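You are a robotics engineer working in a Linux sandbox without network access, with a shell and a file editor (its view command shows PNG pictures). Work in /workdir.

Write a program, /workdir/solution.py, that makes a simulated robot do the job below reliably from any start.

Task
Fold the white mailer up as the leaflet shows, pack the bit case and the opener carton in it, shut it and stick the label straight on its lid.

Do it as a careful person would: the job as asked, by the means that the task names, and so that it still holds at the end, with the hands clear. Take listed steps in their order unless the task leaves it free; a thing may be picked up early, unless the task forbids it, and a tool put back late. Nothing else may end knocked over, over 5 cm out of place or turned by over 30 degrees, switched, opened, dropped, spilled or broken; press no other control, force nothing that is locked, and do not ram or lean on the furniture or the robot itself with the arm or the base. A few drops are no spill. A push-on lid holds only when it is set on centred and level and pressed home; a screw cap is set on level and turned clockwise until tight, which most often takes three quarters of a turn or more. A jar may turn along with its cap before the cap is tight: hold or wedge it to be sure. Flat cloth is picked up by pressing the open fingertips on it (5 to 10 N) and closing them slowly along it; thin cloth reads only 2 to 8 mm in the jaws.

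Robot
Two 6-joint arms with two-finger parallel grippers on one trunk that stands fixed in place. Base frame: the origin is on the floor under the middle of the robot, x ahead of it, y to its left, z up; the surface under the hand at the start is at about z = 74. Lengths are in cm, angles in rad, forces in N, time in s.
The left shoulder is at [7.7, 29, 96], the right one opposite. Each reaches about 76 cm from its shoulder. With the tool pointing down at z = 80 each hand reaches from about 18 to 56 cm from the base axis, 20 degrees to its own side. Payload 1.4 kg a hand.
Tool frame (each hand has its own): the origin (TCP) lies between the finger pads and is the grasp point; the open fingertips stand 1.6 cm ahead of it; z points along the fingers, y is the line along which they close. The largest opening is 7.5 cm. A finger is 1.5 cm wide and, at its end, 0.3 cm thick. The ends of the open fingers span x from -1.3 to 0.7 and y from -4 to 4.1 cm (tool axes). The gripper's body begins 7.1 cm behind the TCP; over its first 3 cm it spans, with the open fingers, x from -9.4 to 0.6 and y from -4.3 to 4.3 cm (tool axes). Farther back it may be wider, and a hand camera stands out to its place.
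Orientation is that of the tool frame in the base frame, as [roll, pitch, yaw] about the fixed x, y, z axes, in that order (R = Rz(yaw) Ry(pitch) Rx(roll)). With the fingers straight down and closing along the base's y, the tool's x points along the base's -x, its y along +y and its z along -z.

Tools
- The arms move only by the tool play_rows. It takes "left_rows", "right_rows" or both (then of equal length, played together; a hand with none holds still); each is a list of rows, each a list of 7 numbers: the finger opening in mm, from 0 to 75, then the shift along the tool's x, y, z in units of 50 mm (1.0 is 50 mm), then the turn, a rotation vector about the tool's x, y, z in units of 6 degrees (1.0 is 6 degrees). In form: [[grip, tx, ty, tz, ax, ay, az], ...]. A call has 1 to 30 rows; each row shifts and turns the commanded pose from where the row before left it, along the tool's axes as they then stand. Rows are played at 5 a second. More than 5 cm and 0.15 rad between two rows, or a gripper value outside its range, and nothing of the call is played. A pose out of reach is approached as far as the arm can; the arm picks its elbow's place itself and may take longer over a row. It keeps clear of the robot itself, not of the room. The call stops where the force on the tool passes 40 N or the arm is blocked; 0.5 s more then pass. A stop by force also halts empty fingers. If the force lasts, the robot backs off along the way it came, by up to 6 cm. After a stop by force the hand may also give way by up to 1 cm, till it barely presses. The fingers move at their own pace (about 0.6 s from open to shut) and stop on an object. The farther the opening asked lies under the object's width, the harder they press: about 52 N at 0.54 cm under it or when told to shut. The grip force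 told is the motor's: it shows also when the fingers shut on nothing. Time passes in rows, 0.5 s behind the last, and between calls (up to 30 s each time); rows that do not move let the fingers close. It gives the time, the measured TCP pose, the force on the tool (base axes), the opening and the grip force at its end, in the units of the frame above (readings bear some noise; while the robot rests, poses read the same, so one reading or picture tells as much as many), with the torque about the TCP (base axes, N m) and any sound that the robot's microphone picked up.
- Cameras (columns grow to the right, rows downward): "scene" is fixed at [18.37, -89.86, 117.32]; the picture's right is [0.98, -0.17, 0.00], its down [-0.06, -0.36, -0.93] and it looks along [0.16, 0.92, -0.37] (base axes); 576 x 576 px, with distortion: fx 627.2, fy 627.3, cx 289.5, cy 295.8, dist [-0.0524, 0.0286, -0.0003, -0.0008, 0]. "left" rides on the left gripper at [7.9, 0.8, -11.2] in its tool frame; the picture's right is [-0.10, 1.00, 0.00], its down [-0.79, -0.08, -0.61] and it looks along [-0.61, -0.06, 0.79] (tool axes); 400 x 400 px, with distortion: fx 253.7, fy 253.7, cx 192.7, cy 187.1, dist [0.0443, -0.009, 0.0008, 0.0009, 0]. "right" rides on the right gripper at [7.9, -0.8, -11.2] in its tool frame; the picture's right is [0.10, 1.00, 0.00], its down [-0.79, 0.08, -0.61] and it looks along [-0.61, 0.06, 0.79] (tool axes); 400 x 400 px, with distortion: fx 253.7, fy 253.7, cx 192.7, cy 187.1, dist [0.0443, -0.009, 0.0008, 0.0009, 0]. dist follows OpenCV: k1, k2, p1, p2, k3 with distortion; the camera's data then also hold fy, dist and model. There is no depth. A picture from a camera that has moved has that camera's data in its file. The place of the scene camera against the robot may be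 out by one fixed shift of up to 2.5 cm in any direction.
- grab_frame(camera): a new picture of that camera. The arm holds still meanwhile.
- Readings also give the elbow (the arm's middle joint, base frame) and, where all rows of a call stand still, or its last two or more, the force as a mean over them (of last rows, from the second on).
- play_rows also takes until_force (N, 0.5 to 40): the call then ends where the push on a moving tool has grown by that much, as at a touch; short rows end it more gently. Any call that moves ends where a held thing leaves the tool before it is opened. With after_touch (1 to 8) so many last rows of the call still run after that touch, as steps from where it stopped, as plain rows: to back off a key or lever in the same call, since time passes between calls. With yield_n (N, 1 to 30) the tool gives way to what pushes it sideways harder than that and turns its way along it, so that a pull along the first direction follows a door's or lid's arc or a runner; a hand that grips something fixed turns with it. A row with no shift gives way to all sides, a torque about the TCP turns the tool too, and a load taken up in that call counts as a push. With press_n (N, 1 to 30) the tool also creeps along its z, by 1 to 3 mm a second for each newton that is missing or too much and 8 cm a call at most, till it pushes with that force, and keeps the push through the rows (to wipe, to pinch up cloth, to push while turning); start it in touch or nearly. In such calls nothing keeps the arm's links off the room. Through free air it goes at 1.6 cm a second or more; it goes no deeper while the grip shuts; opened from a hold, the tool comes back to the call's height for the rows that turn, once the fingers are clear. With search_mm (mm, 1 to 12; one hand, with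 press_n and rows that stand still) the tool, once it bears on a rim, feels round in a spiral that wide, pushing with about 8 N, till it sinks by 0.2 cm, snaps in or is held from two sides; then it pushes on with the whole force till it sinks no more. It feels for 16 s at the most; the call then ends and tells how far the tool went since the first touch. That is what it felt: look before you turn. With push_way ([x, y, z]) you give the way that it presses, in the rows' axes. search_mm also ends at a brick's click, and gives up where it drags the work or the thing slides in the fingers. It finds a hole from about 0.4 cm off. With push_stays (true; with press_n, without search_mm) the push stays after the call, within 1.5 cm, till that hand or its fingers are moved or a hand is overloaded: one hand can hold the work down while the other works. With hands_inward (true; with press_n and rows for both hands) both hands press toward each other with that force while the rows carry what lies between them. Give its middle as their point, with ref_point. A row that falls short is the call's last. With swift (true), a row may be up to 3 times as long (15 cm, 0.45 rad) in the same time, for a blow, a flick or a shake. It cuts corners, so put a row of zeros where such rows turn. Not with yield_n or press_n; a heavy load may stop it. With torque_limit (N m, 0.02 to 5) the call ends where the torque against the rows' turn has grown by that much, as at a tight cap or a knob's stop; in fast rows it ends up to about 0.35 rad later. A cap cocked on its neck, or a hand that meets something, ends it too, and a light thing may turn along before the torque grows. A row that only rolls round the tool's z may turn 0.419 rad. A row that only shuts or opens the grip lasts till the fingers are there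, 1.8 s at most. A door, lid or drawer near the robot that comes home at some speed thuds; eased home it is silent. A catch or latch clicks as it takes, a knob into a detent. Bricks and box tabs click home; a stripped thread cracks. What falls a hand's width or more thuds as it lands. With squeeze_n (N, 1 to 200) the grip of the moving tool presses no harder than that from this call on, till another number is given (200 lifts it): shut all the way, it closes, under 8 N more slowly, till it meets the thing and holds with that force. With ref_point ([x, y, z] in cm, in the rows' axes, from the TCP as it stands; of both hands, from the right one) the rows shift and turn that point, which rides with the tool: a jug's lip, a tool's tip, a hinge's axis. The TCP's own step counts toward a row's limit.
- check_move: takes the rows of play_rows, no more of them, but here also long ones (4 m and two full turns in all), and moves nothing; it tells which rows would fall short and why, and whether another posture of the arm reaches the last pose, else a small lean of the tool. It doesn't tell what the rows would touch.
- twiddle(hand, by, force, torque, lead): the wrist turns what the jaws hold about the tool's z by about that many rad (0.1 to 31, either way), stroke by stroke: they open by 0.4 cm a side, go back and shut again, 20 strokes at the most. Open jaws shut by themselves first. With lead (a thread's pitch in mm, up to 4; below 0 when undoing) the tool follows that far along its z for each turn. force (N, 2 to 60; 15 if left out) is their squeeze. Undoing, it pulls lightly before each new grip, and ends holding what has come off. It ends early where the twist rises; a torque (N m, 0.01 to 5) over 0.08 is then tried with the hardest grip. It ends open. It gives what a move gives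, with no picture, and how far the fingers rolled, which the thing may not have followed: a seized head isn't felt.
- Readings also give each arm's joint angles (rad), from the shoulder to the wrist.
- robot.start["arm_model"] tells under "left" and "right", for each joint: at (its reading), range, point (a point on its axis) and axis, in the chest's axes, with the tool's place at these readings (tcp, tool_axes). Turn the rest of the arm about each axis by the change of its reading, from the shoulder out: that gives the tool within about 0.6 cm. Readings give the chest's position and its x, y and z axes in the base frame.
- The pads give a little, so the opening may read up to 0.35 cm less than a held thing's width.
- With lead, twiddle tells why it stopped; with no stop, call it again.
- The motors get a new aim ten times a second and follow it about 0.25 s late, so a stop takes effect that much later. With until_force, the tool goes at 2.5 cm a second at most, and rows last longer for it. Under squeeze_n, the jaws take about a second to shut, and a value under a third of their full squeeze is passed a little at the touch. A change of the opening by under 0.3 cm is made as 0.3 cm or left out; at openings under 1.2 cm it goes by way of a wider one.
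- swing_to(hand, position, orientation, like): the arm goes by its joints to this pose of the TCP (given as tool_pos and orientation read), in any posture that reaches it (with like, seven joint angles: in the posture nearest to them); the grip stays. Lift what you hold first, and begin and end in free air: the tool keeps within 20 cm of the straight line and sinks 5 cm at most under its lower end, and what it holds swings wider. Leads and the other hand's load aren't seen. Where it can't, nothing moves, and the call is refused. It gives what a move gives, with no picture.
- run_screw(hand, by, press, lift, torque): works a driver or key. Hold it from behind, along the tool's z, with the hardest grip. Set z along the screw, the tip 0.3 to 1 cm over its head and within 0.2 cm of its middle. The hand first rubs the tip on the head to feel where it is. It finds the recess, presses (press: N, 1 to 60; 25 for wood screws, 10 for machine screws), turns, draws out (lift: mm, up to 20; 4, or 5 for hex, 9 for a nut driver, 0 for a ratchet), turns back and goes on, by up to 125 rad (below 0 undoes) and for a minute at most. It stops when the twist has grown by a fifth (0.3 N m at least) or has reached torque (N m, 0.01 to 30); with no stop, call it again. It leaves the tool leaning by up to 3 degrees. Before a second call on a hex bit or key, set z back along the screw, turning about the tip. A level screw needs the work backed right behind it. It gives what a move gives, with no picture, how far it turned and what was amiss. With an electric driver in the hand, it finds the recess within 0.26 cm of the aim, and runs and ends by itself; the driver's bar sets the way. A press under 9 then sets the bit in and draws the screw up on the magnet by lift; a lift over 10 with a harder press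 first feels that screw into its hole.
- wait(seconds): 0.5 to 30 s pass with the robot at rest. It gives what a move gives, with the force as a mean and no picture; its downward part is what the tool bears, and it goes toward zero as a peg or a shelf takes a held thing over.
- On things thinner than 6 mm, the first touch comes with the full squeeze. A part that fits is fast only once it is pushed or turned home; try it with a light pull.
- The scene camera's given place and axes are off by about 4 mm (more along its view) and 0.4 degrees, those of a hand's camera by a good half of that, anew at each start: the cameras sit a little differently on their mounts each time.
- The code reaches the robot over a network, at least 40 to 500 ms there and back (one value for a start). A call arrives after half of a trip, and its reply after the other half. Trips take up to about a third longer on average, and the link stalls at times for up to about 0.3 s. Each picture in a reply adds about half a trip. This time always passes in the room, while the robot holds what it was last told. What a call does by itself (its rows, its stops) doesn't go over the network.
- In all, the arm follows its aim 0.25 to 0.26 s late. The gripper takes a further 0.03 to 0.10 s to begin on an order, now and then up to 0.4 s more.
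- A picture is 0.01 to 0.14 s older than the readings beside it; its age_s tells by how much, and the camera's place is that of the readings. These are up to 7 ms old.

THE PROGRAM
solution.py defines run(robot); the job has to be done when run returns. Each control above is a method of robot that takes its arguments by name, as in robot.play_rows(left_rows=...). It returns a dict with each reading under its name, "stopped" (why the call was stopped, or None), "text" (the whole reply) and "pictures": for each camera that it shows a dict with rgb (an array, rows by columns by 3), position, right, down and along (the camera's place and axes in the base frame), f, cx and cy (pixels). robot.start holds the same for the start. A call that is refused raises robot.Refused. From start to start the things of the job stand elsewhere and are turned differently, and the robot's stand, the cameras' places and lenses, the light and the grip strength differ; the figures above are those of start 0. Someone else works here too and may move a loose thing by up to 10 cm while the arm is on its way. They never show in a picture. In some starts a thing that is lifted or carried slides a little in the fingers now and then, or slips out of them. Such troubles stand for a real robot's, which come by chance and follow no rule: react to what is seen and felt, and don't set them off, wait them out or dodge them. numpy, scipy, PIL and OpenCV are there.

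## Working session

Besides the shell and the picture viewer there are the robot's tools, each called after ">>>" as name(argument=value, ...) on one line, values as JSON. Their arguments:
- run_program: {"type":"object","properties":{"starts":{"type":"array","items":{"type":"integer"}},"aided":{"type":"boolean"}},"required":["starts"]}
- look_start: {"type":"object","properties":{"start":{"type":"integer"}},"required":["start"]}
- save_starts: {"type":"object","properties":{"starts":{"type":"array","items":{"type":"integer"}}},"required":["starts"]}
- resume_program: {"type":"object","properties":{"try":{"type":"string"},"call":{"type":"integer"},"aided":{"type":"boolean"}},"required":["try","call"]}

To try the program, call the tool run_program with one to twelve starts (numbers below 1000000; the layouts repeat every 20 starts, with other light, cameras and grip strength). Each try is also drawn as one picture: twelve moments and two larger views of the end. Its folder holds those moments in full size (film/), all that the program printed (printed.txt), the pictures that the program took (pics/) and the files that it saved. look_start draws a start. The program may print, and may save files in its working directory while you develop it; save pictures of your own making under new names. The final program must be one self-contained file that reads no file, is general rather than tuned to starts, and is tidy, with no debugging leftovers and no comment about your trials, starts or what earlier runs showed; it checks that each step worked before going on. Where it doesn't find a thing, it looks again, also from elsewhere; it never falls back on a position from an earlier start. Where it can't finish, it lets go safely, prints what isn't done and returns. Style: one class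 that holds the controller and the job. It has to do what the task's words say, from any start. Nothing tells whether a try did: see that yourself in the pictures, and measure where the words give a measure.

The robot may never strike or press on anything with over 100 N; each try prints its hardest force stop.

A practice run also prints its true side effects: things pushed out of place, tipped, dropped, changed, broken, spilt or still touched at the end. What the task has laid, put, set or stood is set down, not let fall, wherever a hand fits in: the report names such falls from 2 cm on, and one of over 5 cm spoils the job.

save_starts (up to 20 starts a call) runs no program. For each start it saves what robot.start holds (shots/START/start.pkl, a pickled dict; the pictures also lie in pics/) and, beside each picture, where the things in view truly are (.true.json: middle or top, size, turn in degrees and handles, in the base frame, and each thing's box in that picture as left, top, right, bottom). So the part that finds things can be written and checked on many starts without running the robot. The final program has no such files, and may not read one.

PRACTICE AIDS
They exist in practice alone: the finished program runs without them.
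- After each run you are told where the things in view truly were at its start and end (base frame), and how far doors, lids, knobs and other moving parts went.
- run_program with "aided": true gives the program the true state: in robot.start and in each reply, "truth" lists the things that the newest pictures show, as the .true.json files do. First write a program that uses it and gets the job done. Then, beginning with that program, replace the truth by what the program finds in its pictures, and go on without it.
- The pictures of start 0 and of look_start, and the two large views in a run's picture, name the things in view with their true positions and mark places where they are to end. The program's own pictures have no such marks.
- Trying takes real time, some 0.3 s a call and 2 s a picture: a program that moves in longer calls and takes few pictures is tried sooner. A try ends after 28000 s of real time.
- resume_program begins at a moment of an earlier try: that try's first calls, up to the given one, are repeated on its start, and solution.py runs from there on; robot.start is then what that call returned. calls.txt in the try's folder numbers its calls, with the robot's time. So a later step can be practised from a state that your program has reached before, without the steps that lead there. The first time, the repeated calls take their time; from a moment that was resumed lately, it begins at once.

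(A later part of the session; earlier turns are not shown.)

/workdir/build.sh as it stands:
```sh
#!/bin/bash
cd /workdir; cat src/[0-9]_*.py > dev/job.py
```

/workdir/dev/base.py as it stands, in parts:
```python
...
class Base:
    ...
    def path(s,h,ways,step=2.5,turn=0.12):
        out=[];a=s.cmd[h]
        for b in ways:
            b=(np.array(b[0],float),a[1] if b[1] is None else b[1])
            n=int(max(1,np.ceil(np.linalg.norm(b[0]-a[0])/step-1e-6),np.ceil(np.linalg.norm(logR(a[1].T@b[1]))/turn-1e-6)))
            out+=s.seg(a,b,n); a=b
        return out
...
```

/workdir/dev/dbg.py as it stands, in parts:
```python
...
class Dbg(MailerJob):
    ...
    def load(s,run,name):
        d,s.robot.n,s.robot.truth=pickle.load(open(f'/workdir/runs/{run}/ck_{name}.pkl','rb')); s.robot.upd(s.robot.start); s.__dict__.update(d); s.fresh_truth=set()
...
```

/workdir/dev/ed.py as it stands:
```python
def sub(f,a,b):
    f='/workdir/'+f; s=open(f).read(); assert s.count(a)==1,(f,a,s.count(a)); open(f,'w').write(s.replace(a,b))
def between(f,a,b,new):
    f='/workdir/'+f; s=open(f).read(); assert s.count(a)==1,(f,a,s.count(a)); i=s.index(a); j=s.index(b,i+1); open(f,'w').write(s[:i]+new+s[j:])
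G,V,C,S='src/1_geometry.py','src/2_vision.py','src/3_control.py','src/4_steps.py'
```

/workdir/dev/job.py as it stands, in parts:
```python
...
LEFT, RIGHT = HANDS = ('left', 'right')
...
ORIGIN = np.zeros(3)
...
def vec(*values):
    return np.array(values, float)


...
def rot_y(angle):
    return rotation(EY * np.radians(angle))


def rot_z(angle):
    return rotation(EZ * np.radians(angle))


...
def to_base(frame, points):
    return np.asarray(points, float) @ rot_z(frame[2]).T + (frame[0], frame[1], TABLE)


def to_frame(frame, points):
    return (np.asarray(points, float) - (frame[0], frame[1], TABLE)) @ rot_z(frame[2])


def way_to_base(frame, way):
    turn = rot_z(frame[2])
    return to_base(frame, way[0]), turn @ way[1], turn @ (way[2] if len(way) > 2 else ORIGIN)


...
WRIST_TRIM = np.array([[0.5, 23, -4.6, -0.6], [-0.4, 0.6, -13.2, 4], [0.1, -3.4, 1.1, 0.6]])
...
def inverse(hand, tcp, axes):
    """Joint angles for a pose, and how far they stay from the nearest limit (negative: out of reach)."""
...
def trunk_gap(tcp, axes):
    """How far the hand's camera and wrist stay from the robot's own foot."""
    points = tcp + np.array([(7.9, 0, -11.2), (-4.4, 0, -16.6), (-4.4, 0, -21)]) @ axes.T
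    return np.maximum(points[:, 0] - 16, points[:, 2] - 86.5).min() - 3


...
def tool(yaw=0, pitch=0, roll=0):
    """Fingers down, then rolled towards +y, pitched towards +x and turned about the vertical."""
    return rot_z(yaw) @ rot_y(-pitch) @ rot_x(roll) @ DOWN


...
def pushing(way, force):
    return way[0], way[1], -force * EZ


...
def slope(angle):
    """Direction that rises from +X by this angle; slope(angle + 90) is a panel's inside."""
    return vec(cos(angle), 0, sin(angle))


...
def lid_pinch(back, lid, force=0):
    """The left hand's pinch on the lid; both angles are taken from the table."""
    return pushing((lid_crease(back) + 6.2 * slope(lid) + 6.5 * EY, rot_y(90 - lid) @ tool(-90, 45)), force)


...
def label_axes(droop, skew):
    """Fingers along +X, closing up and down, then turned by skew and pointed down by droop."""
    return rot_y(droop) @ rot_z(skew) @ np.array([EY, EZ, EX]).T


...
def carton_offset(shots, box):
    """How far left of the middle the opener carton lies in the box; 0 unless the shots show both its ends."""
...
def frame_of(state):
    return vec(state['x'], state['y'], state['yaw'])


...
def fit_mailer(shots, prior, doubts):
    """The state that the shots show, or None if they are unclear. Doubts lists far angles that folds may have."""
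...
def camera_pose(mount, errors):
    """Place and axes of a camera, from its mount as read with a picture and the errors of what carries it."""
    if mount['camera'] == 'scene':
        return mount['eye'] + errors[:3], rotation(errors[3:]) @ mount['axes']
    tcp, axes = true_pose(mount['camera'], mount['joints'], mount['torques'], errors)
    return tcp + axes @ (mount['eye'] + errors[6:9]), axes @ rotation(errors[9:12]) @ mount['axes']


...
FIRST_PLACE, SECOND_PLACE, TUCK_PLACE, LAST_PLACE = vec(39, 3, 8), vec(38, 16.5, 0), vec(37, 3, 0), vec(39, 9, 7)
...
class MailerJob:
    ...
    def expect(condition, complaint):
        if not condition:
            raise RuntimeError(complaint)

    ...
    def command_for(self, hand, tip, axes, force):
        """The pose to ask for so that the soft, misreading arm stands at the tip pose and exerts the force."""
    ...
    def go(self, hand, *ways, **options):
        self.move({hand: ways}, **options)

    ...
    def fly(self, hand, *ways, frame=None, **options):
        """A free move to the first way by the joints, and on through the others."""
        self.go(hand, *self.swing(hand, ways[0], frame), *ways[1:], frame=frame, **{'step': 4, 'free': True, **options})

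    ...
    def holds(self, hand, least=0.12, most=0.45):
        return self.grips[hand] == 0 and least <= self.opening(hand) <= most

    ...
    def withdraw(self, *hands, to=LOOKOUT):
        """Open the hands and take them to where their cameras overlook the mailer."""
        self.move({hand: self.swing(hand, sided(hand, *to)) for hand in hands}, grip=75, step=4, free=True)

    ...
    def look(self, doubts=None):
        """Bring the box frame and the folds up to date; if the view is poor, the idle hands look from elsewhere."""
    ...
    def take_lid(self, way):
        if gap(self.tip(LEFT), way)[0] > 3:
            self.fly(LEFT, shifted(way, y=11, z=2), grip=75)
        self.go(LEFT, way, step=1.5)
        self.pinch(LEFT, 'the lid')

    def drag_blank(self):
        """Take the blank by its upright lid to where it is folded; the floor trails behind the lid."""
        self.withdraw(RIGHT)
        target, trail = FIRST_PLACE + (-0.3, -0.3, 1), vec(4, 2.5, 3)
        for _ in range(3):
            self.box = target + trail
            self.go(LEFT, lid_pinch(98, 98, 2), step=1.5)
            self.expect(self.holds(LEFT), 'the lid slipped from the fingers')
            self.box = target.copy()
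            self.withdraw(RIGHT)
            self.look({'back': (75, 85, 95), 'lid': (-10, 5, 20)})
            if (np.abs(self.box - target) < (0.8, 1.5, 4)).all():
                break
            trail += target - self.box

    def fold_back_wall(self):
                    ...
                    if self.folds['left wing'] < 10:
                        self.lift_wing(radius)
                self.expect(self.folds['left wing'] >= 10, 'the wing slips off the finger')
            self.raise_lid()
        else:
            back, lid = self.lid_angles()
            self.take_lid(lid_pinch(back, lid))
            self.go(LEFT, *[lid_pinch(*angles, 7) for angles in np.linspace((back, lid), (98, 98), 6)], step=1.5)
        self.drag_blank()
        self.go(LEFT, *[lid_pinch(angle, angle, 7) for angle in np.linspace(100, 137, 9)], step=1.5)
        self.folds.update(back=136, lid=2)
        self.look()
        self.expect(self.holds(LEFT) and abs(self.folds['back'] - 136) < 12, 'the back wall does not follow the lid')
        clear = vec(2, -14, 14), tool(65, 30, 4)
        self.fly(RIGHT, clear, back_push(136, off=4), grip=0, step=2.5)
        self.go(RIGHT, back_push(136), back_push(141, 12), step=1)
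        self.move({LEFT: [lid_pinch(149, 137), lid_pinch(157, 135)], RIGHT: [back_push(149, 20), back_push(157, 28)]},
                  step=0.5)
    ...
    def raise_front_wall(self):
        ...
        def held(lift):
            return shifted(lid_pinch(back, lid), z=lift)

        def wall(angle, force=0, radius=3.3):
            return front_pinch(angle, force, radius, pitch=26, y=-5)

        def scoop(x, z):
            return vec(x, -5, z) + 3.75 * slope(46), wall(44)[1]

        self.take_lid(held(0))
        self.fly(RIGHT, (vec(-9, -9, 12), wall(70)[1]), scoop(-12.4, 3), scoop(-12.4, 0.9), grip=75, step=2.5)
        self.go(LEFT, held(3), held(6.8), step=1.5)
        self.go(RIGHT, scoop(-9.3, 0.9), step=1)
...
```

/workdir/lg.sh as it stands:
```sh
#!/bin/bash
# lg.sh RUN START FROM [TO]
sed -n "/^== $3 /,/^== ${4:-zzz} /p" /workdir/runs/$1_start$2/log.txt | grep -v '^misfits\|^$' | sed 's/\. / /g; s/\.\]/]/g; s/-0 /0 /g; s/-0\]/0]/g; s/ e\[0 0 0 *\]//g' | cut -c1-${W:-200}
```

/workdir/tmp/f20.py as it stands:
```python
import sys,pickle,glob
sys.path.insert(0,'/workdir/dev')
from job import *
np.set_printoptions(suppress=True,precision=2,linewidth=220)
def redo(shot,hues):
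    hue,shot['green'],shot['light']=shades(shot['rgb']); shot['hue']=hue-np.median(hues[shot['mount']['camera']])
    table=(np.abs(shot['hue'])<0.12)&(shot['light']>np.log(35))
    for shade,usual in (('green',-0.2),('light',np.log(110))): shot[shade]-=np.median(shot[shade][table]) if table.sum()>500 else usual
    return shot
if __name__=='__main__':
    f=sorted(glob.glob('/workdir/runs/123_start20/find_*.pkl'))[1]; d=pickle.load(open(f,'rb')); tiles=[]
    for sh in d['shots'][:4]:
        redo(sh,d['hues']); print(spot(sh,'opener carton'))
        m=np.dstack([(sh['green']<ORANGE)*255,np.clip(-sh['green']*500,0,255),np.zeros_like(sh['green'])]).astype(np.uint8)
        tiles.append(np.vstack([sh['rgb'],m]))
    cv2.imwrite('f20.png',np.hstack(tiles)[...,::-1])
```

```bash
cd /workdir/dev && python3 - <<'E'
from ed import *
sub(S,'''    def drag_blank(self):
        """Take the blank by its upright lid to where it is folded; the floor trails behind the lid."""
        self.withdraw(RIGHT)
        target, trail = FIRST_PLACE + (-0.3, -0.3, 1), vec(4, 2.5, 3)
        for _ in range(3):
            self.box = target + trail
            self.go(LEFT, lid_pinch(98, 98, 2), step=1.5)
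            self.expect(self.holds(LEFT), 'the lid slipped from the fingers')
            self.box = target.copy()
            self.withdraw(RIGHT)
            self.look({'back': (75, 85, 95), 'lid': (-10, 5, 20)})
            if (np.abs(self.box - target) < (0.8, 1.5, 4)).all():
                break
            trail += target - self.box
''','''    def drag_blank(self, pinch, trail):
        """Take the blank, by this pinch on its lid, to where it is folded; the floor trails behind the lid."""
        self.withdraw(RIGHT)
        target = FIRST_PLACE + (-0.3, -0.3, 1)
        for _ in range(3):
            self.box = target + trail
            self.go(LEFT, pushing(pinch, 2), step=1.5)
            self.expect(self.holds(LEFT), 'the lid slipped from the fingers')
            self.box = target.copy()
            self.withdraw(RIGHT)
            self.look({'back': (75, 85, 95), 'lid': (-10, 5, 20)})
            if (np.abs(self.box - target) < (0.8, 1.5, 4)).all():
                break
            trail = trail + target - self.box
''')
sub(S,"        self.drag_blank()\n","        self.drag_blank(lid_pinch(98, 98), vec(4, 2.5, 3))\n")
sub(S,'''        def scoop(x, z):
            return vec(x, -5, z) + 3.75 * slope(46), wall(44)[1]

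        self.take_lid(held(0))
        self.fly(RIGHT, (vec(-9, -9, 12), wall(70)[1]), scoop(-12.4, 3), scoop(-12.4, 0.9), grip=75, step=2.5)
''','''        def scoop(x, z, angle=44):
            return vec(x, -5, z) + 3.75 * slope(90 - angle), wall(angle)[1]

        self.take_lid(held(0))
        if (np.abs(self.box - FIRST_PLACE) > (2.2, 4, 8)).any():
            self.drag_blank(held(0), ORIGIN)
            self.go(LEFT, held(0))
        self.fly(RIGHT, (vec(-9, -9, 12), wall(70)[1]), scoop(-12.4, 3, 52), grip=75, step=2.5)
        self.go(RIGHT, scoop(-12.4, 0.9, 52))
''')
E
cd /workdir && ./build.sh && cat tmp/hold2.py; grep -H HOLD runs/12[0134]_start*/log.txt | cut -c1-170; cd tmp; python3 - <<'E'
import sys; sys.path.insert(0,'/workdir/dev')
import pickle,glob
from job import *
np.set_printoptions(suppress=True,precision=2,linewidth=220)
E=[]
for d in sorted(glob.glob('/workdir/runs/12[0134]_start*')):
    try: E.append((d[-11:],pickle.load(open(d+'/ck_back.pkl','rb'))[0]['errors']))
    except Exception as e: pass
j=MailerJob.__new__(MailerJob)
for P,dist,views in (((40,-9,11),12,((-60,20),(-35,18))),((38,-7,11),12,((-60,20),(-35,18))),((38,-7,11),10.5,((-60,20),(-35,18))),((37,-7,11),10.5,((-60,22),(-35,20))),((36,-7,11),10.5,((-60,22),(-35,20))),((35,-8,10),11,((-60,22),(-35,20)))):
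    out=[]
    for d,e in E:
        j.errors=e
        way=(vec(*P),rot_z(65)@label_axes(18,0)); pose=j.command_for(RIGHT,*way_to_base(ORIGIN,way))
        row=[inverse(RIGHT,*pose)[1],trunk_gap(*pose)]
        plane=way[1]@label_axes(0,30).T@rot_y(4)
        for v in views:
            view=tool(*v); w=(way[0]+2.5*plane[:,0]-dist*view[:,2],view); pose=j.command_for(LEFT,*way_to_base(ORIGIN,w)); q,s=inverse(LEFT,*pose); row+=[s,np.degrees(q[2])]
        out.append(row)
    out=np.array(out); print(P,dist,'min',out.min(0),'med',np.median(out,0))
E
```

```text
import sys,pickle,glob
sys.path.insert(0,'/workdir/dev')
from f20 import *
tiles=[]
for f in sorted(glob.glob('/workdir/runs/12[34]_start*/hold_*.pkl')):
    d=pickle.load(open(f,'rb')); sh=d['shots'][0]
    p,R=d['tips']['right']; px=project(sh,p+TABLE*EZ)
    im=cv2.resize(sh['rgb'][:160,100:280].copy(),None,fx=1.5,fy=1.5); cv2.circle(im,tuple(int(v) for v in (px-(100,0))*1.5),3,(255,0,0),-1); cv2.putText(im,f.split('/')[3],(5,230),0,.6,(255,255,0),2)
    tiles.append(im); print(f.split('/')[3],px,sh['eye'],np.degrees(sh['mount']['joints']).round())
while len(tiles)%5: tiles.append(tiles[0]*0)
cv2.imwrite('hold_view.png',np.vstack([np.hstack(tiles[i:i+5]) for i in range(0,len(tiles),5)])[...,::-1])
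runs/120_start10/log.txt:HOLD [-2.5  0.  25. ] [-2.5 -0.  25. ] pictures 1 true skew 23.7 [42.3, -7.6, 84.3] 23 [40.3 -9.1 11.2]
runs/120_start9/log.txt:HOLD [-2.5  0.  10. ] [-2.2  0.3  9.2] pictures 1 true skew 8.6 [41.3, -7.8, 84.5] 23 [40.  -9.1 11.2]
runs/123_start21/log.txt:HOLD [-2.5  0.  35. ] [-2.8 -0.3 37. ] pictures 1 true skew 34.7 [42.5, -7.7, 83.9] 22 [40.2 -9.1 10.9]
runs/123_start22/log.txt:HOLD [-2.5  0.  15. ] [-2.6  0.2 13.4] pictures 1 true skew 13.3 [41.4, -7.4, 84.5] 23 [40.  -9.  11.3]
runs/123_start23/log.txt:HOLD [-2.5  0.  20. ] [-2.1  0.3 20.9] pictures 1 true skew 20.1 [41.6, -7.6, 84.4] 23 [40.1 -8.8 11.2]
runs/123_start24/log.txt:HOLD [-2.5  0.  35. ] [-2.1 -0.1 33. ] pictures 1 true skew 31.7 [41.9, -8.0, 84.3] 22 [40.2 -8.9 11. ]
runs/123_start25/log.txt:HOLD [-2.5  0.  55. ] [-2.4  0.2 53.8] pictures 1 true skew 52.7 [42.3, -9.2, 84.7] 21 [40.  -9.1 11.2]
runs/123_start28/log.txt:HOLD [-2.5  0.  25. ] [-2.4 -0.  25.9] pictures 1 true skew 23.4 [41.9, -7.9, 84.3] 23 [40.3 -9.2 11.2]
runs/123_start29/log.txt:HOLD [-2.5  0.  10. ] [-2.6 -0.1 10. ] pictures 1 true skew 8.6 [41.1, -6.7, 83.9] 23 [39.9 -9.  10.9]
runs/124_start30/log.txt:HOLD [-2.5  0.  25. ] [-2.5  0.  25. ] pictures 1 true skew 23.9 [42.3, -7.4, 84.2] 23 [40.2 -8.9 11.1]
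runs/124_start32/log.txt:HOLD [-2.5  0.  50. ] [-2.3 -2.3 52.2] pictures 1 true skew 49.2 [42.7, -8.8, 84.5] 22 [40.1 -8.9 11.2]
runs/124_start33/log.txt:HOLD [-2.5  0.  20. ] [-3. -0. 20.] pictures 1 true skew 19.0 [42.1, -7.0, 83.9] 23 [40.1 -9.1 11. ]
runs/124_start34/log.txt:HOLD [-2.5  0.  45. ] [-2.6  0.3 45. ] pictures 1 true skew 43.9 [41.5, -8.5, 84.6] 22 [39.7 -9.  11.3]
runs/124_start35/log.txt:HOLD [-2.5  0.  25. ] [-2.3  0.3 22.1] pictures 1 true skew 21.3 [41.8, -7.7, 84.2] 23 [40.  -8.9 11. ]
runs/124_start37/log.txt:HOLD [-2.5  0.  55. ] [-2.2 -0.5 55. ] pictures 1 true skew 53.7 [42.5, -9.0, 84.4] 21 [40.1 -9.1 10.9]
runs/124_start39/log.txt:HOLD [-2.5  0.  10. ] [-2.5  0.   9.1] pictures 1 true skew 8.7 [41.5, -7.5, 84.2] 23 [39.9 -9.2 11.1]
runs/124_start40/log.txt:HOLD [-2.5  0.  25. ] [-2.5  0.4 25. ] pictures 1 true skew 24.7 [42.1, -7.7, 84.2] 23 [40.  -9.  11.1]
runs/124_start46/log.txt:HOLD [-2.5  0.  40. ] [-2.5  0.1 40. ] pictures 1 true skew 39.4 [42.1, -8.2, 84.3] 22 [40.  -9.2 11.1]
runs/124_start47/log.txt:HOLD [-2.5  0.  35. ] [-2.4 -0.6 35. ] pictures 1 true skew 33.0 [41.7, -8.3, 84.4] 22 [40.  -9.2 11.1]
runs/124_start51/log.txt:HOLD [-2.5  0.  45. ] [-2.5  0.4 42.7] pictures 1 true skew 40.7 [42.1, -8.5, 84.5] 22 [40.2 -8.9 11.1]
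(40, -9, 11) 12 min [ 0.51  7.41  0.24 46.58 -0.39 13.76] med [ 0.56  8.66  0.39 54.2   0.26 45.15]
(38, -7, 11) 12 min [ 0.4   5.37  0.36 62.65  0.28 56.47] med [ 0.49  6.65  0.48 68.05  0.4  62.05]
(38, -7, 11) 10.5 min [ 0.4   5.37  0.4  64.36  0.33 58.59] med [ 0.49  6.65  0.53 69.71  0.45 64.01]
(37, -7, 11) 10.5 min [ 0.37  4.37  0.5  73.1   0.43 68.09] med [ 0.46  5.64  0.62 77.66  0.55 72.43]
(36, -7, 11) 10.5 min [ 0.33  3.36  0.52 75.85  0.45 70.79] med [ 0.42  4.64  0.63 80.1   0.56 74.87]
(35, -8, 10) 11 min [ 0.27  2.35  0.55 77.74  0.47 72.21] med [ 0.37  3.63  0.66 81.73  0.58 76.18]
```

```bash
cd /workdir && W=250 ./lg.sh 124 32 label | head -14; cd tmp; python3 hold2.py | tail -12; python3 - <<'E'
import sys; sys.path.insert(0,'/workdir/dev')
import pickle,glob
from job import *
np.set_printoptions(suppress=True,precision=2,linewidth=220)
e=pickle.load(open('/workdir/runs/124_start32/ck_back.pkl','rb'))[0]['errors']
print(np.degrees(e['left'][:6]), WRIST_TRIM @ np.r_[1, e['left'][3:6]])
tr=pickle.load(open('/workdir/runs/124_start32/trace.pkl','rb'))
for t in tr:
    if t['where'].startswith('measure_hold'):
        r=t['reading']; h='left'; tcp=vec(*r[h+'_tool_pos']); ax=Rotation.from_euler('xyz',r[h+'_orientation']).as_matrix()
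        print(t['n'],tcp,np.degrees(inverse(h,tcp,ax)[0]),np.degrees(r['left_joint angles']),t['tips'][h][0])
E
```

```text
== label call 424
425 [709] measure_hold:1788 R[-4.3 -18.7 11.2] e[0.1 0 0.2] F[-1 -1 2] o0.03 
426 [712] measure_hold:1792 L[-2.9 -14.6 21.6] F[-2 3 -1] o7.45  !! out of reach left hand out of reach, approached as far as the arm can: row 13 (row 13: the arm can't take that pose from this posture; short by
428 [716] measure_hold:1797 L[-1.7 21.9 15.6] e[-0.7 0.9 0.6] F[2 1 2] o7.45 
HOLD [-2.5  0  50 ] [-2.3 -2.3 52.2] pictures 1 true skew 49.2 [42.7, -8.8, 84.5] 22 [40.1 -8.9 11.2]
431 LOOK lay_label:1804 [39.4 10.1 15.3] w0.08 275/323 ERR [0.1 -0.1 0.1] Lwing-9 Rwing-4
432 [719] lay_label:1805 R[-1.9 -4 14.3] e[-0.5 0 -0.1] F[-3 -2 3] o0.03 
433 [723] lay_label:1807 R[-2.2 -4 7.7] e[0.1 0.1 0.5] F[-3 -2 5] o0.03 | box[0   0.2 -0.1]
434 [726] lay_label:1808 L[2.8 -1.4 9 ] e[0 0.3 0.2] F[-3 2 1] o0.0 
435 [728] lay_label:1809 L[2.8 -1.3 6.7] e[0 0.4 -0.2] F[-3 2 5] o0.0 
436 [730] lay_label:1811 R[-1.9 -4 8.3] e[0.2 0 0.6] F[3 -1 -3] o1.22 
437 [732] lay_label:1813 R[-5.2 -4.1 8.4] e[0 0 0.1] F[1 -1 -4] o1.22 
438 [733] lay_label:1814 R[-4.9 -4 11.9] e[0.2 0 0.2] F[3 -1 -4] o1.22 
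439 [738] stick_label:1820 R[-1.2 -21 14.8] e[-0.2 0 -0.2] F[0 0 -2] o7.51 
123_start29 [174.48 115.75] [ 34.23   6.96 104.16] [ 45.  37.  58.  66.  85. -13.]
124_start30 [171.67 110.99] [ 34.93   6.64 104.44] [ 44.  39.  54.  66.  83. -17.]
124_start32 [167.34  92.74] [ 35.34   5.98 104.73] [ 46.  54.  18.  80.  83. -14.]
124_start33 [170.15 109.23] [ 34.88   6.38 104.3 ] [ 42.  37.  58.  65.  79. -14.]
124_start34 [168.87  99.46] [ 34.76   5.94 105.1 ] [ 43.  42.  48.  73.  82. -14.]
124_start35 [173.45 109.74] [ 34.67   6.33 104.21] [ 45.  37.  56.  65.  84. -13.]
124_start37 [173.78  93.99] [ 35.03   5.35 104.96] [ 46.  43.  44.  70.  85. -13.]
124_start39 [175.82 115.73] [ 34.03   7.23 104.7 ] [ 46.  35.  60.  63.  86. -12.]
124_start40 [179.26 115.46] [ 34.36   6.1  103.97] [ 44.  38.  56.  66.  81. -16.]
124_start46 [169.35 102.21] [ 34.95   5.94 104.7 ] [ 45.  39.  53.  66.  84. -11.]
124_start47 [170.   104.43] [ 34.99   6.05 104.63] [ 47.  40.  51.  66.  86. -13.]
124_start51 [173.04 103.52] [ 35.06   5.99 104.53] [ 43.  42.  49.  71.  82. -15.]
[-0.22  0.26  0.43  5.92  0.16  0.92] [ 2.85 -0.31 -0.24]
425 [32.53 31.73 91.27] [ -9.48  -8.68 128.12  46.55  67.43 -66.11] [ -9.51  -8.71   0.   128.11  46.52  67.49 -66.12] [32.68 30.4  14.86]
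426 [ 41.6   -8.37 101.14] [ 46.21  54.25  18.45  79.81  83.47 -13.79] [ 46.18  54.09   0.    18.68  79.7   83.59 -13.69] [40.38 -4.61 21.58]
428 [31.8  32.18 92.07] [ -9.92 -11.98 129.03  47.21  68.92 -63.7 ] [ -9.91 -11.92   0.   128.97  47.21  68.98 -63.6 ] [32.   30.86 15.58]
```

```bash
cd /workdir/tmp; python3 - <<'E'
import sys; sys.path.insert(0,'/workdir/dev')
import pickle,glob
from job import *
np.set_printoptions(suppress=True,precision=2,linewidth=220)
E=[]
for d in sorted(glob.glob('/workdir/runs/12[0134]_start*')):
    try: E.append((d[-11:],pickle.load(open(d+'/ck_back.pkl','rb'))[0]['errors']))
    except Exception as e: pass
j=MailerJob.__new__(MailerJob)
for P,dist,views in (((40,-9,11),12,((-60,20),(-35,18))),((37,-8.5,11),11,((-60,20),(-35,18))),((36,-8.5,11),11,((-60,20),(-35,18))),((36,-8.5,11),11,((-60,20),(-40,24)))):
    out=[]
    for d,e in E:
        j.errors=e
        way=(vec(*P),rot_z(65)@label_axes(18,0)); pose=j.command_for(RIGHT,*way_to_base(ORIGIN,way))
        row=[inverse(RIGHT,*pose)[1],trunk_gap(*pose)]
        plane=way[1]@label_axes(0,55).T@rot_y(4)
        for v in views:
            view=tool(*v); w=(way[0]+2.5*plane[:,0]-dist*view[:,2],view); pose=j.command_for(LEFT,*way_to_base(ORIGIN,w)); q,s=inverse(LEFT,*pose); row+=[s,np.degrees(q[2])]
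        out.append(row)
    out=np.array(out); print(P,dist,'min',out.min(0),'med',np.median(out,0))
E
cat sd2.py; cat co.py; cat cart.py
```

```text
(40, -9, 11) 12 min [ 0.51  7.41 -0.31 13.76 -0.7  13.76] med [ 0.56  8.66  0.3  46.77  0.07 32.06]
(37, -8.5, 11) 11 min [ 0.39  4.38  0.34 56.81  0.24 48.44] med [ 0.45  5.65  0.47 62.61  0.37 54.77]
(36, -8.5, 11) 11 min [ 0.35  3.38  0.37 60.41  0.27 52.62] med [ 0.41  4.64  0.49 65.66  0.39 58.17]
(36, -8.5, 11) 11 min [ 0.35  3.38  0.37 60.41  0.54 73.13] med [ 0.41  4.64  0.49 65.66  0.64 77.01]
from sd import *
import job
def raw(sh,name,level):
    size=SIZES[name]; mask=(sh['green']>0.3 if name=='bit case' else sh['green']<ORANGE)&(sh['light']>-1.8)
    return min((block(sh,*p,level,size[2]) for p in patches(sh,mask,level+size[2]/2,3,45)),key=lambda c:np.abs(c[1]-size[:2]).max())
for name,stage,nxt in (('opener carton','carton','wings'),('bit case','case','carton')):
  R=[]
  for d in sorted(glob.glob('/workdir/runs/12[34]_start*')):
    log=open(d+'/log.txt').read()
    if '== wings' not in log: continue
    L=log[log.index('== '+stage):log.index('== '+nxt)].split('\n')
    ns=[int(l.split()[0]) for l in L if 'set_down' in l][:2]; row=[]
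    tr=pickle.load(open(d+'/trace.pkl','rb'))
    for n in (ns[0]-1,ns[1]-1):
        j,sh,t=rebuild(d,n,stage); tip=j.tip(LEFT)[0]
        pin=[t for t in tr if t['n']<n and t['where'].startswith('lift')][-2]; over=pin['tips']['left'][0][2]
        level=tip[2]-over; f,seen=raw(sh,name,level); v=t['things'].get(name)
        if v is None: v=[t for t in tr if t['n']>n][0]['things'][name]
        true=to_frame(j.box,to_base(j.anchor[1],to_frame(j.anchor[0],v['centre']))); p=to_frame(j.box,(*f[:2],74)); eye=to_frame(j.box,sh['eye'])
        k=SIZES[name][0]/seen[0]; sc=eye[1]+(p[1]-eye[1])*k; near=p[1]+(seen[0]-SIZES[name][0])/2
        row+=[true[1]-tip[1],p[1]-true[1],sc-true[1],near-true[1],seen[0]-SIZES[name][0],seen[1]-SIZES[name][1],true[2]-level-SIZES[name][2]/2]
    R.append(row); print(d[-2:],np.array(row[:7]),np.array(row[7:]),round(eye[1],1))
  R=np.array(R); print('open, plain, scaled, near, dlen, dwid, dz'); print('median',np.median(R,0)); print('sd    ',R.std(0))
from f20 import *
def ends(shots,box):
    size, ys = SIZES['opener carton'], np.arange(-8.5, 8.5, 0.1)
    top = np.broadcast_arrays(np.arange(-4, 4, 0.1)[:, None], ys, LEVELS['opener carton'] + size[2])
    points = to_base(box, np.stack(top, -1)); out=[]
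    for shot in shots:
        s=ys[(sample(shot['green'], project(shot, points)) < ORANGE).sum(0) > 8]; out.append((s[0],s[-1]) if len(s) else (np.nan,np.nan))
    return np.array(out)
np.set_printoptions(precision=1)
for d in sorted(glob.glob('/workdir/runs/12[34]_start*')):
    k=0
    for f in sorted(glob.glob(d+'/look_*.pkl')):
        if int(f[-7:-4])<330: continue
        D=pickle.load(open(f,'rb'))
        if D['stage']!='wings' or D['where'].startswith(('review','fold_w')) or k>1: continue
        k+=1; shots=[redo(s,D['hues']) for s in D['shots'][-3:]]; box=frame_of(D['result']); v=D['things']['opener carton']
        p=to_base(D['anchor'][1],to_frame(D['anchor'][0],v['centre'])); ty=to_frame(box,p)[1]; tb=to_frame(frame_of(D['truth']),p)[1]
        e=ends(shots,box)-ty+(6.4,-6.4)
        print(d[-2:],D['where'][:5],'true %.1f inbox %.1f'%(ty,tb),'L',e[0],'R',e[1],'S',e[2],'eye',[round(to_frame(box,s['eye'])[1]) for s in shots],'Lo %.0f Ro %.0f'%(D['result']['left outer'],D['result']['right outer']))
import sys; sys.path.insert(0,'/workdir/dev')
import pickle,glob,re,numpy as np
from job import *
np.set_printoptions(suppress=True,precision=1,linewidth=220)
pat=sys.argv[1] if len(sys.argv)>1 else '12[34]'
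for d in sorted(glob.glob(f'/workdir/runs/{pat}_start*')):
    log=open(d+'/log.txt').read()
    if '== wings' not in log: continue
    L=log[log.index('== carton'):log.index('== peel') if '== peel' in log else None].split('\n')
    out=[]; cur=None
    for l in L:
        m=re.search(r' o\[(.*?)\]',l)
        if m: cur=np.array(m[1].split(),float)
        f=re.match(r'found opener carton \[(.*?)\] error (.*?\])',l)
        if f: out.append('found err'+f[2]+' yaw'+f[1].split()[2])
        t=re.search(r' L\[(.*?)\]',l)
        if m and re.search(r' (pack|set_down):',l) and t: out.append('%s %.1f(tip %s)'%(l.split()[2][:3],cur[1],t[1].split()[1]))
        if 'LOOK' in l and cur is not None:
            o=re.search(r'off(-?\d\.\d)',l); e=re.search(r'ERR \[(.*?)\]',l)[1].split()
            out.append('|%s %.1f seen %s e%s'%(l.split()[2][:5],cur[1],o[1] if o else '-',e[1]))
    print(d[-7:],' '.join(out)[:330])
```

```bash
cd /workdir/tmp; python3 cart.py | cut -c1-300; timeout 500 python3 co.py
```

```text
start21 found err[-0.09, -0.13] yaw0. pac -0.2(tip -0.3) set 0.1(tip 0.1) set 0.1(tip 0.) |stand 0.1 seen -0.2 e0.1 |fold_ 0.2 seen - e-0. |swing 2.6 seen 1.8 e0.2 |revie 2.0 seen 1.8 e0.3 |swing 1.9 seen 1.5 e0.2 |stand 1.9 seen 1.5 e0.3 |stand 1.3 seen 1.0 e0.1 set 0.4(tip -1.1) set 0.3(tip -1.1) 
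start22 found err[-0.33, 0.11] yaw0. pac -0.1(tip -0.2) set 0.0(tip -0.2) set 0.0(tip -0.1) |stand 0.0 seen -0.3 e0. |fold_ -0.0 seen - e0.1 |swing -0.6 seen 0.3 e0.1 |shut: 0.2 seen - e0.1
start23 found err[-0.16, 0.05] yaw30.5 pac 0.2(tip -0.1) set 0.2(tip -0.1) set 0.2(tip -0.) |stand 0.2 seen -0.1 e0. |fold_ 0.3 seen - e-0.1 |swing 0.4 seen 0.2 e0.3 |shut: 0.5 seen - e0.1
start24 found err[-0.42, -0.07] yaw-77.6 pac 0.7(tip 0.1) set 1.3(tip 0.6) set 1.2(tip 0.6) |stand 1.2 seen 0.9 e0.3 set 0.8(tip -0.4) set 0.7(tip -0.5) |centr 0.7 seen 0.4 e0.4 |fold_ 0.7 seen - e0.2 |swing 0.8 seen 0.5 e0.5 |shut: 0.8 seen - e0.6
start25 found err[-0.12, -0.07] yaw0. pac -0.0(tip -0.1) set 0.3(tip 0.2) set 0.3(tip 0.3) |stand 0.3 seen -0.1 e-0.1 |fold_ 0.3 seen - e-0.1 |swing 0.2 seen -0.1 e0.1 |shut: 0.2 seen - e0.2
start28 found err[-0.26, 0.06] yaw0. pac 0.1(tip -0.3) set 0.3(tip -0.1) set 0.3(tip -0.1) |stand 0.3 seen -0.3 e0. |fold_ 0.4 seen - e-0. |swing 0.3 seen -0.0 e0.1 |shut: 0.3 seen - e-0.1
start29 found err[-0.05, -0.19] yaw0.7 pac -0.1(tip -0.1) set 0.1(tip 0.2) set 0.2(tip 0.2) |stand 0.2 seen -0.2 e-0.1 |fold_ 0.5 seen - e-0. |swing 0.5 seen 0.7 e-0.1 |shut: 0.5 seen - e0.
start30 found err[-0.0, -0.06] yaw0.9 pac -0.1(tip -0.1) set 0.1(tip 0.) set 0.1(tip 0.1) |stand 0.1 seen -0.4 e-0.3 |fold_ -0.0 seen - e0. |swing -0.1 seen -0.2 e-0.1 |shut: -0.1 seen - e-0.2
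start32 found err[-0.11, -0.26] yaw42.9 pac -0.1(tip -0.3) set 0.6(tip 0.3) set 0.6(tip 0.2) |stand 0.6 seen 0.4 e-0.1 |fold_ 0.7 seen - e0.1 |swing 0.7 seen 0.9 e-0.1 |shut: 0.7 seen - e0.
start33 found err[0.03, -0.07] yaw0.8 pac 0.6(tip 0.2) set 0.7(tip 0.2) set 0.6(tip 0.3) |stand 0.6 seen 0.1 e0. |fold_ 0.9 seen - e-0.1 |swing 1.5 seen 1.0 e0.3 |revie 1.0 seen 0.9 e0.3 |swing 0.9 seen 0.2 e0. |stand 0.9 seen 0.8 e0. |stand 0.5 seen 0.1 e0. |swing 0.5 seen 0.5 e0.1 |shut: 0.3 seen 
start34 found err[-0.07, -0.25] yaw0. pac 0.6(tip -0.) set 0.7(tip -0.) set 0.7(tip 0.1) |stand 0.7 seen 0.5 e0.3 |fold_ 1.0 seen - e0. |swing 1.1 seen 1.0 e0.3 |revie 1.1 seen 1.1 e0.4 |swing 1.0 seen 0.7 e0.3 |stand 1.0 seen 0.7 e0.1 |swing 1.0 seen 0.6 e0.4 |shut: 2.1 seen - e0.3 |revie 2.1 seen 
start35 found err[-0.23, -0.21] yaw-1.4 pac -0.1(tip -0.2) set 0.0(tip -0.2) set 0.1(tip -0.) |stand 0.1 seen -0.2 e-0.1 |fold_ 0.0 seen - e-0.1 |swing 0.0 seen -0.0 e0.3 |shut: 0.0 seen - e0.1
start37 found err[-0.23, -0.18] yaw0. pac -0.4(tip -0.2) set -0.4(tip -0.2) set -0.3(tip -0.1) |stand -0.3 seen -0.7 e-0.1 |fold_ -0.4 seen -0.4 e-0.2 |swing -0.4 seen -0.3 e0. |shut: -0.4 seen - e0.1
start39 found err[-0.34, 0.05] yaw0. pac 0.0(tip -0.1) set 0.3(tip 0.2) set 0.3(tip 0.2) |stand 0.3 seen -0.3 e0. |fold_ 0.5 seen - e-0.1 |swing 0.6 seen 0.2 e0.2 |shut: 0.5 seen - e0.4
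start40 found err[-0.17, -0.14] yaw0.6 pac -0.2(tip 0.) set 0.6(tip 0.9) set 0.9(tip 1.1) |stand 0.9 seen 0.3 e-0. |fold_ 1.0 seen - e0. |swing 1.9 seen 0.8 e-0. |shut: 1.3 seen - e0.3
start46 found err[-0.26, -0.17] yaw-23.3 pac 0.5(tip 0.2) set 1.2(tip 0.8) set 1.3(tip 1.) |stand 1.3 seen 1.0 e-0. set 0.5(tip -0.7) set 0.5(tip -0.8) |centr 0.5 seen 0.3 e-0. |fold_ 0.7 seen - e0.1 |swing 0.7 seen 0.6 e0.2 |shut: 0.7 seen - e0.4
start47 found err[-0.54, -0.25] yaw-0.8 pac -0.0(tip 0.) set 0.3(tip 0.2) set 0.2(tip 0.2) |stand 0.2 seen -0.2 e0.1 |fold_ 0.2 seen - e-0. |swing 0.2 seen -0.0 e0.3 |shut: 0.2 seen - e0.2
start51 found err[-0.1, 0.07] yaw5.7 pac 0.2(tip -0.1) set 0.3(tip 0.) set 0.3(tip 0.1) |stand 0.3 seen -0.0 e0.1 |fold_ 0.7 seen - e0.1 |swing 0.7 seen 0.6 e0.2 |shut: 0.8 seen - e0.5
21 stand true 0.0 inbox 0.1 L [-0.4 -2.2] R [ 2.1 -0. ] S [2.5 0.1] eye [33, -33, -80] Lo 87 Ro 86
21 swing true 1.7 inbox 2.0 L [-0. -4.] R [0.7 0.1] S [0.7 0.2] eye [32, -34, -78] Lo 87 Ro 86
22 stand true 0.0 inbox 0.0 L [-0.4 -2.1] R [ 1.9 -0.1] S [ 3.1 -0.3] eye [33, -33, -89] Lo 85 Ro 86
22 swing true 0.1 inbox 0.2 L [ 0.4 -2.1] R [1.9 0. ] S [ 3.1 -0.1] eye [34, -32, -91] Lo 85 Ro 86
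23 stand true 0.2 inbox 0.2 L [-0.5 -2.5] R [ 1.8 -0.1] S [ 2.8 -0.2] eye [33, -33, -78] Lo 89 Ro 85
23 swing true 0.2 inbox 0.5 L [-0.1 -2.7] R [1.9 0.2] S [2.7 0.1] eye [33, -33, -76] Lo 89 Ro 85
24 stand true 0.9 inbox 1.2 L [-0.1 -3.3] R [0.8 0.1] S [2.2 0. ] eye [33, -33, -77] Lo 85 Ro 86
24 centr true 0.4 inbox 0.7 L [-0.1 -2.7] R [1.5 0.1] S [2.6 0. ] eye [33, -33, -77] Lo 85 Ro 86
25 stand true 0.3 inbox 0.3 L [-0.6 -2.5] R [ 1.6 -0.2] S [ 3.7 -0.2] eye [33, -33, -87] Lo 88 Ro 86
25 swing true 0.1 inbox 0.2 L [-0.4 -2.2] R [2.1 0. ] S [3.7 0. ] eye [32, -34, -86] Lo 88 Ro 86
28 stand true 0.3 inbox 0.3 L [-0.8 -2.7] R [ 1.6 -0.3] S [ 3.2 -0.5] eye [33, -33, -95] Lo 90 Ro 85
28 swing true 0.2 inbox 0.3 L [-0.4 -2.5] R [2.1 0. ] S [ 3.3 -0.3] eye [32, -34, -93] Lo 90 Ro 85
29 stand true 0.3 inbox 0.2 L [-0.6 -2.4] R [ 1.8 -0.4] S [ 3.9 -0.5] eye [33, -33, -90] Lo 87 Ro 86
29 swing true 0.6 inbox 0.5 L [ 0.4 -2.3] R [ 1.9 -0.2] S [ 4.1 -0.6] eye [32, -34, -86] Lo 87 Ro 86
30 stand true 0.3 inbox 0.1 L [-0.7 -2.6] R [ 1.7 -0.7] S [ 5.5 -1.1] eye [33, -33, -90] Lo 89 Ro 86
30 swing true 0.0 inbox -0.1 L [-0.1 -2.2] R [ 2.4 -0.2] S [ 5.9 -0.5] eye [32, -34, -86] Lo 89 Ro 86
32 stand true 0.7 inbox 0.6 L [-0.3 -2.6] R [ 1.  -0.6] S [ 4.1 -0.3] eye [33, -33, -8] Lo 88 Ro 88
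32 swing true 0.8 inbox 0.7 L [ 0.1 -2.6] R [ 1.3 -0.1] S [-0.   0.2] eye [32, -34, -7] Lo 88 Ro 88
33 stand true 0.6 inbox 0.6 L [-0.6 -2.9] R [ 1.4 -0.3] S [ 4.2 -1. ] eye [33, -33, -98] Lo 88 Ro 84
33 swing true 0.7 inbox 1.0 L [ 0.2 -2.8] R [1.8 0.5] S [ 4.8 -0.6] eye [32, -34, -95] Lo 88 Ro 84
34 stand true 0.4 inbox 0.7 L [ 0.  -2.7] R [1.3 0.3] S [ 3.5 -0.1] eye [33, -32, -79] Lo 83 Ro 85
34 swing true 0.7 inbox 1.1 L [ 0.1 -3.1] R [1.4 0.6] S [ 4.1 -0. ] eye [32, -33, -80] Lo 83 Ro 85
35 stand true 0.2 inbox 0.1 L [-0.3 -2.1] R [ 1.9 -0.4] S [ 3.  -0.5] eye [33, -34, -81] Lo 86 Ro 91
35 swing true -0.1 inbox 0.2 L [ 0.1 -2.4] R [2.1 0.1] S [ 3.1 -0.1] eye [34, -32, -82] Lo 86 Ro 91
37 stand true -0.2 inbox -0.3 L [-0.6 -1.9] R [ 2.1 -0.6] S [-0.1 -0.4] eye [33, -33, -6] Lo 89 Ro 88
37 swing true -0.3 inbox -0.3 L [ 0. -2.] R [ 2.4 -0.3] S [0.2 0. ] eye [33, -33, -6] Lo 89 Ro 88
39 stand true 0.2 inbox 0.3 L [-0.6 -2.6] R [ 1.6 -0.3] S [ 4.  -0.3] eye [33, -33, -91] Lo 89 Ro 85
39 swing true 0.1 inbox 0.4 L [-0.  -2.5] R [ 1.9 -4.2] S [4.2 0.2] eye [34, -32, -90] Lo 89 Ro 85
40 stand true 0.9 inbox 0.9 L [-0.9 -3.4] R [ 1.  -0.3] S [ 3.1 -0.4] eye [33, -33, -87] Lo 84 Ro 85
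40 swing true 1.0 inbox 0.9 L [ 0.  -3.1] R [ 1.3 -0.3] S [ 4.1 -0.5] eye [32, -34, -85] Lo 84 Ro 85
46 stand true 1.3 inbox 1.3 L [-0.4 -3.5] R [ 0.5 -0.1] S [ 4.  -0.2] eye [33, -33, -88] Lo 84 Ro 86
46 centr true 0.6 inbox 0.5 L [-0.4 -2.8] R [ 1.4 -0.1] S [ 4.4 -0.3] eye [33, -33, -88] Lo 84 Ro 86
47 stand true 0.1 inbox 0.2 L [-0.3 -2.1] R [ 1.8 -0.2] S [ 8.8 -1.4] eye [33, -33, -98] Lo 89 Ro 84
47 swing true -0.1 inbox 0.2 L [ 0.3 -2. ] R [ 2.2 -0.1] S [ 8.6 -1.5] eye [33, -34, -98] Lo 89 Ro 84
51 stand true 0.2 inbox 0.3 L [-0.3 -2.5] R [ 1.6 -0.1] S [ 3.7 -0.2] eye [33, -33, -87] Lo 86 Ro 86
51 swing true 0.6 inbox 0.8 L [ 0.  -2.6] R [1.6 0. ] S [ 3.4 -0.2] eye [32, -34, -88] Lo 86 Ro 86
```

```bash
cd /workdir/tmp; cat f20.py; cat > co2.py <<'E'
from f20 import *
np.set_printoptions(precision=2)
R=[]
for d in sorted(glob.glob('/workdir/runs/12[34]_start*')):
    k=0
    for f in sorted(glob.glob(d+'/look_*.pkl')):
        if int(f[-7:-4])<330: continue
        D=pickle.load(open(f,'rb'))
        if D['stage']!='wings' or D['where'].startswith(('review','fold_w')) or k>1: continue
        k+=1; v=D['things']['opener carton']; T=D['truth']
        p=to_base(D['anchor'][1],to_frame(D['anchor'][0],v['centre'])); tb=to_frame(frame_of(T),p)[1]
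        row=[D['where'][:5]=='swing']
        for nominal in (0,1):
            shots=[redo(s,D['hues']) for s in D['shots'][-3:]]
            for s in shots: s['eye'],s['axes']=camera_pose(s['mount'],D['errors'][s['mount']['camera']])
            prior=dict(D['prior'])
            if nominal:
                for h in HANDS: prior.update({f'{h} outer':89.6,f'{h} top':79,f'{h} inner':100,f'{h} front ear':89,f'{h} back ear':89})
                prior['front']=89
            st=fit_mailer(shots,prior,D['doubts'] or {}); box=frame_of(st)
            row+=[*(box-frame_of(T)),carton_offset(shots,box)-tb]
        R.append(row); print(d[-2:],np.array(row),[round(T[k]) for k in ('left outer','right outer','left top','right top','left inner','right inner','front','back')],[round(D['prior'][k]) for k in ('left outer','right outer','front','back')])
R=np.array(R)
for s in (0,1): print(s,np.median(R[R[:,0]==s],0),R[R[:,0]==s].std(0))
E
timeout 550 python3 co2.py
```

```text
import sys,pickle,glob
sys.path.insert(0,'/workdir/dev')
from job import *
np.set_printoptions(suppress=True,precision=2,linewidth=220)
def redo(shot,hues):
    hue,shot['green'],shot['light']=shades(shot['rgb']); shot['hue']=hue-np.median(hues[shot['mount']['camera']])
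    table=(np.abs(shot['hue'])<0.12)&(shot['light']>np.log(35))
    for shade,usual in (('green',-0.2),('light',np.log(110))): shot[shade]-=np.median(shot[shade][table]) if table.sum()>500 else usual
    return shot
if __name__=='__main__':
    f=sorted(glob.glob('/workdir/runs/123_start20/find_*.pkl'))[1]; d=pickle.load(open(f,'rb')); tiles=[]
    for sh in d['shots'][:4]:
        redo(sh,d['hues']); print(spot(sh,'opener carton'))
        m=np.dstack([(sh['green']<ORANGE)*255,np.clip(-sh['green']*500,0,255),np.zeros_like(sh['green'])]).astype(np.uint8)
        tiles.append(np.vstack([sh['rgb'],m]))
    cv2.imwrite('f20.png',np.hstack(tiles)[...,::-1])
21 [ 0.    0.04  0.09 -0.14 -0.23  0.09 -0.1  -0.06 -0.13] [90, 90, 78, 81, 102, 98, 88, 84] [87, 86, 89, 83]
21 [ 1.   -0.15  0.22 -0.05 -0.16 -0.01 -0.03 -0.17 -0.11] [90, 90, 77, 81, 102, 98, 88, 87] [87, 86, 89, 87]
22 [ 0.    0.13  0.04  0.05 -0.24  0.09 -0.02  0.07 -0.19] [90, 90, 79, 80, 101, 100, 90, 84] [85, 86, 89, 84]
22 [ 1.    0.11  0.15  0.24  0.08  0.09  0.16  0.34 -0.12] [90, 90, 79, 80, 101, 100, 90, 88] [85, 86, 89, 87]
23 [ 0.    0.17  0.01 -0.14 -0.29  0.22 -0.07 -0.06 -0.14] [90, 90, 78, 80, 102, 99, 88, 83] [89, 85, 89, 83]
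23 [ 1.    0.01  0.29  0.25 -0.22  0.1   0.11  0.19 -0.07] [90, 90, 78, 80, 102, 99, 88, 86] [89, 85, 89, 87]
24 [ 0.    0.03  0.24 -0.37 -0.3   0.    0.01 -0.08 -0.2 ] [90, 90, 78, 81, 102, 99, 91, 83] [85, 86, 89, 83]
24 [ 0.    0.03  0.24 -0.17 -0.32  0.    0.   -0.   -0.27] [90, 90, 78, 81, 102, 99, 91, 83] [85, 86, 89, 83]
25 [ 0.    0.08 -0.07 -0.33 -0.32  0.11 -0.15 -0.31 -0.22] [90, 90, 79, 86, 101, 93, 90, 84] [88, 86, 89, 84]
25 [ 1.    0.1   0.16 -0.46 -0.28  0.15  0.02 -0.41 -0.23] [90, 90, 79, 86, 101, 93, 90, 87] [88, 86, 89, 87]
28 [ 0.   -0.    0.05 -0.18 -0.43  0.02  0.02  0.02 -0.23] [90, 90, 79, 80, 100, 100, 89, 84] [90, 85, 89, 84]
28 [ 1.    0.04 -0.    0.08 -0.26  0.07 -0.05  0.09 -0.16] [90, 90, 79, 80, 100, 100, 89, 88] [90, 85, 89, 87]
29 [ 0.    0.17 -0.    0.06 -0.32  0.14  0.04  0.19 -0.17] [90, 90, 80, 80, 99, 100, 90, 84] [87, 86, 89, 84]
29 [ 1.    0.05 -0.12 -0.27  0.24  0.05 -0.04 -0.15  0.19] [90, 90, 80, 80, 99, 100, 90, 91] [87, 86, 89, 87]
30 [ 0.    0.1  -0.33 -0.21 -0.45  0.1  -0.28 -0.1  -0.3 ] [90, 90, 78, 80, 101, 99, 89, 84] [89, 86, 89, 84]
30 [ 1.    0.04 -0.1  -0.31 -0.08  0.03 -0.13 -0.24 -0.03] [90, 90, 78, 80, 101, 99, 89, 88] [89, 86, 89, 87]
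32 [ 0.    0.2  -0.01  0.01 -0.    0.15 -0.01  0.   -0.1 ] [90, 90, 78, 80, 101, 99, 90, 83] [88, 88, 89, 85]
32 [ 1.    0.17 -0.08  0.03  0.2   0.17 -0.11 -0.01  0.2 ] [90, 90, 78, 80, 101, 99, 90, 83] [88, 88, 89, 87]
33 [ 0.    0.13  0.03 -0.5  -0.47  0.13 -0.04 -0.4  -0.22] [90, 90, 78, 80, 101, 99, 87, 83] [88, 84, 89, 83]
33 [ 1.    0.    0.26 -0.49 -0.06  0.11  0.01 -0.44 -0.11] [90, 90, 78, 80, 101, 99, 87, 86] [88, 84, 89, 87]
34 [ 0.    0.09  0.28  0.03 -0.19  0.13  0.05  0.14 -0.14] [90, 90, 78, 80, 101, 100, 89, 83] [83, 85, 89, 83]
34 [ 1.   -0.07  0.41 -0.83  0.04  0.02  0.17 -0.76  0.14] [90, 90, 78, 80, 101, 100, 89, 86] [83, 85, 89, 87]
35 [ 0.   -0.02 -0.14  0.48 -0.25 -0.01 -0.06  0.36 -0.35] [90, 90, 79, 80, 101, 99, 90, 84] [86, 91, 89, 84]
35 [ 1.   -0.09  0.31  0.37 -0.22 -0.1   0.41  0.33 -0.22] [90, 90, 79, 80, 101, 99, 90, 87] [86, 91, 89, 87]
37 [ 0.    0.09 -0.03  0.13 -0.41  0.08 -0.07  0.08 -0.31] [90, 90, 79, 80, 100, 100, 90, 84] [89, 88, 89, 86]
37 [ 1.    0.12  0.08  0.05 -0.02  0.08  0.09  0.02  0.03] [90, 90, 79, 80, 100, 100, 90, 83] [89, 88, 89, 87]
39 [ 0.    0.09  0.01 -0.   -0.5   0.09 -0.07  0.05 -0.3 ] [90, 90, 78, 80, 101, 100, 90, 84] [89, 85, 89, 84]
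39 [ 1.    0.08  0.26  0.2  -0.14  0.07  0.23  0.2  -0.19] [90, 90, 78, 80, 101, 100, 90, 89] [89, 85, 89, 87]
40 [ 0.    0.15 -0.12 -0.05 -0.53  0.23 -0.31 -0.09 -0.43] [90, 90, 78, 80, 101, 100, 88, 83] [84, 85, 89, 83]
40 [ 1.    0.04  0.08 -0.14 -0.04  0.11  0.01 -0.19 -0.04] [90, 90, 78, 80, 101, 100, 88, 87] [84, 85, 89, 87]
46 [ 0.    0.12  0.01  0.03 -0.2   0.1   0.    0.09 -0.1 ] [90, 90, 78, 80, 101, 99, 88, 83] [84, 86, 89, 83]
46 [ 0.    0.11  0.   -0.01 -0.2   0.1   0.    0.06 -0.15] [90, 90, 78, 80, 101, 99, 88, 83] [84, 86, 89, 83]
47 [ 0.    0.05  0.07  0.05 -0.3   0.06 -0.01  0.2  -0.25] [90, 90, 79, 80, 100, 99, 89, 83] [89, 84, 89, 84]
47 [ 1.    0.04  0.24 -0.6  -0.19  0.06  0.17 -0.5  -0.29] [90, 90, 79, 80, 100, 99, 89, 87] [89, 84, 89, 87]
51 [ 0.    0.11  0.15 -0.24 -0.3   0.1   0.16 -0.25 -0.2 ] [90, 90, 79, 80, 101, 100, 90, 83] [86, 86, 89, 85]
51 [ 1.    0.13  0.18 -0.34 -0.16  0.11  0.22 -0.29 -0.11] [90, 90, 79, 80, 101, 100, 90, 88] [86, 86, 89, 87]
0 [ 0.    0.1   0.01 -0.03 -0.3   0.1  -0.01  0.01 -0.21] [0.   0.06 0.14 0.21 0.12 0.06 0.1  0.17 0.09]
1 [ 1.    0.04  0.17 -0.1  -0.11  0.07  0.05 -0.16 -0.11] [0.   0.08 0.15 0.33 0.15 0.06 0.14 0.3  0.14]
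```

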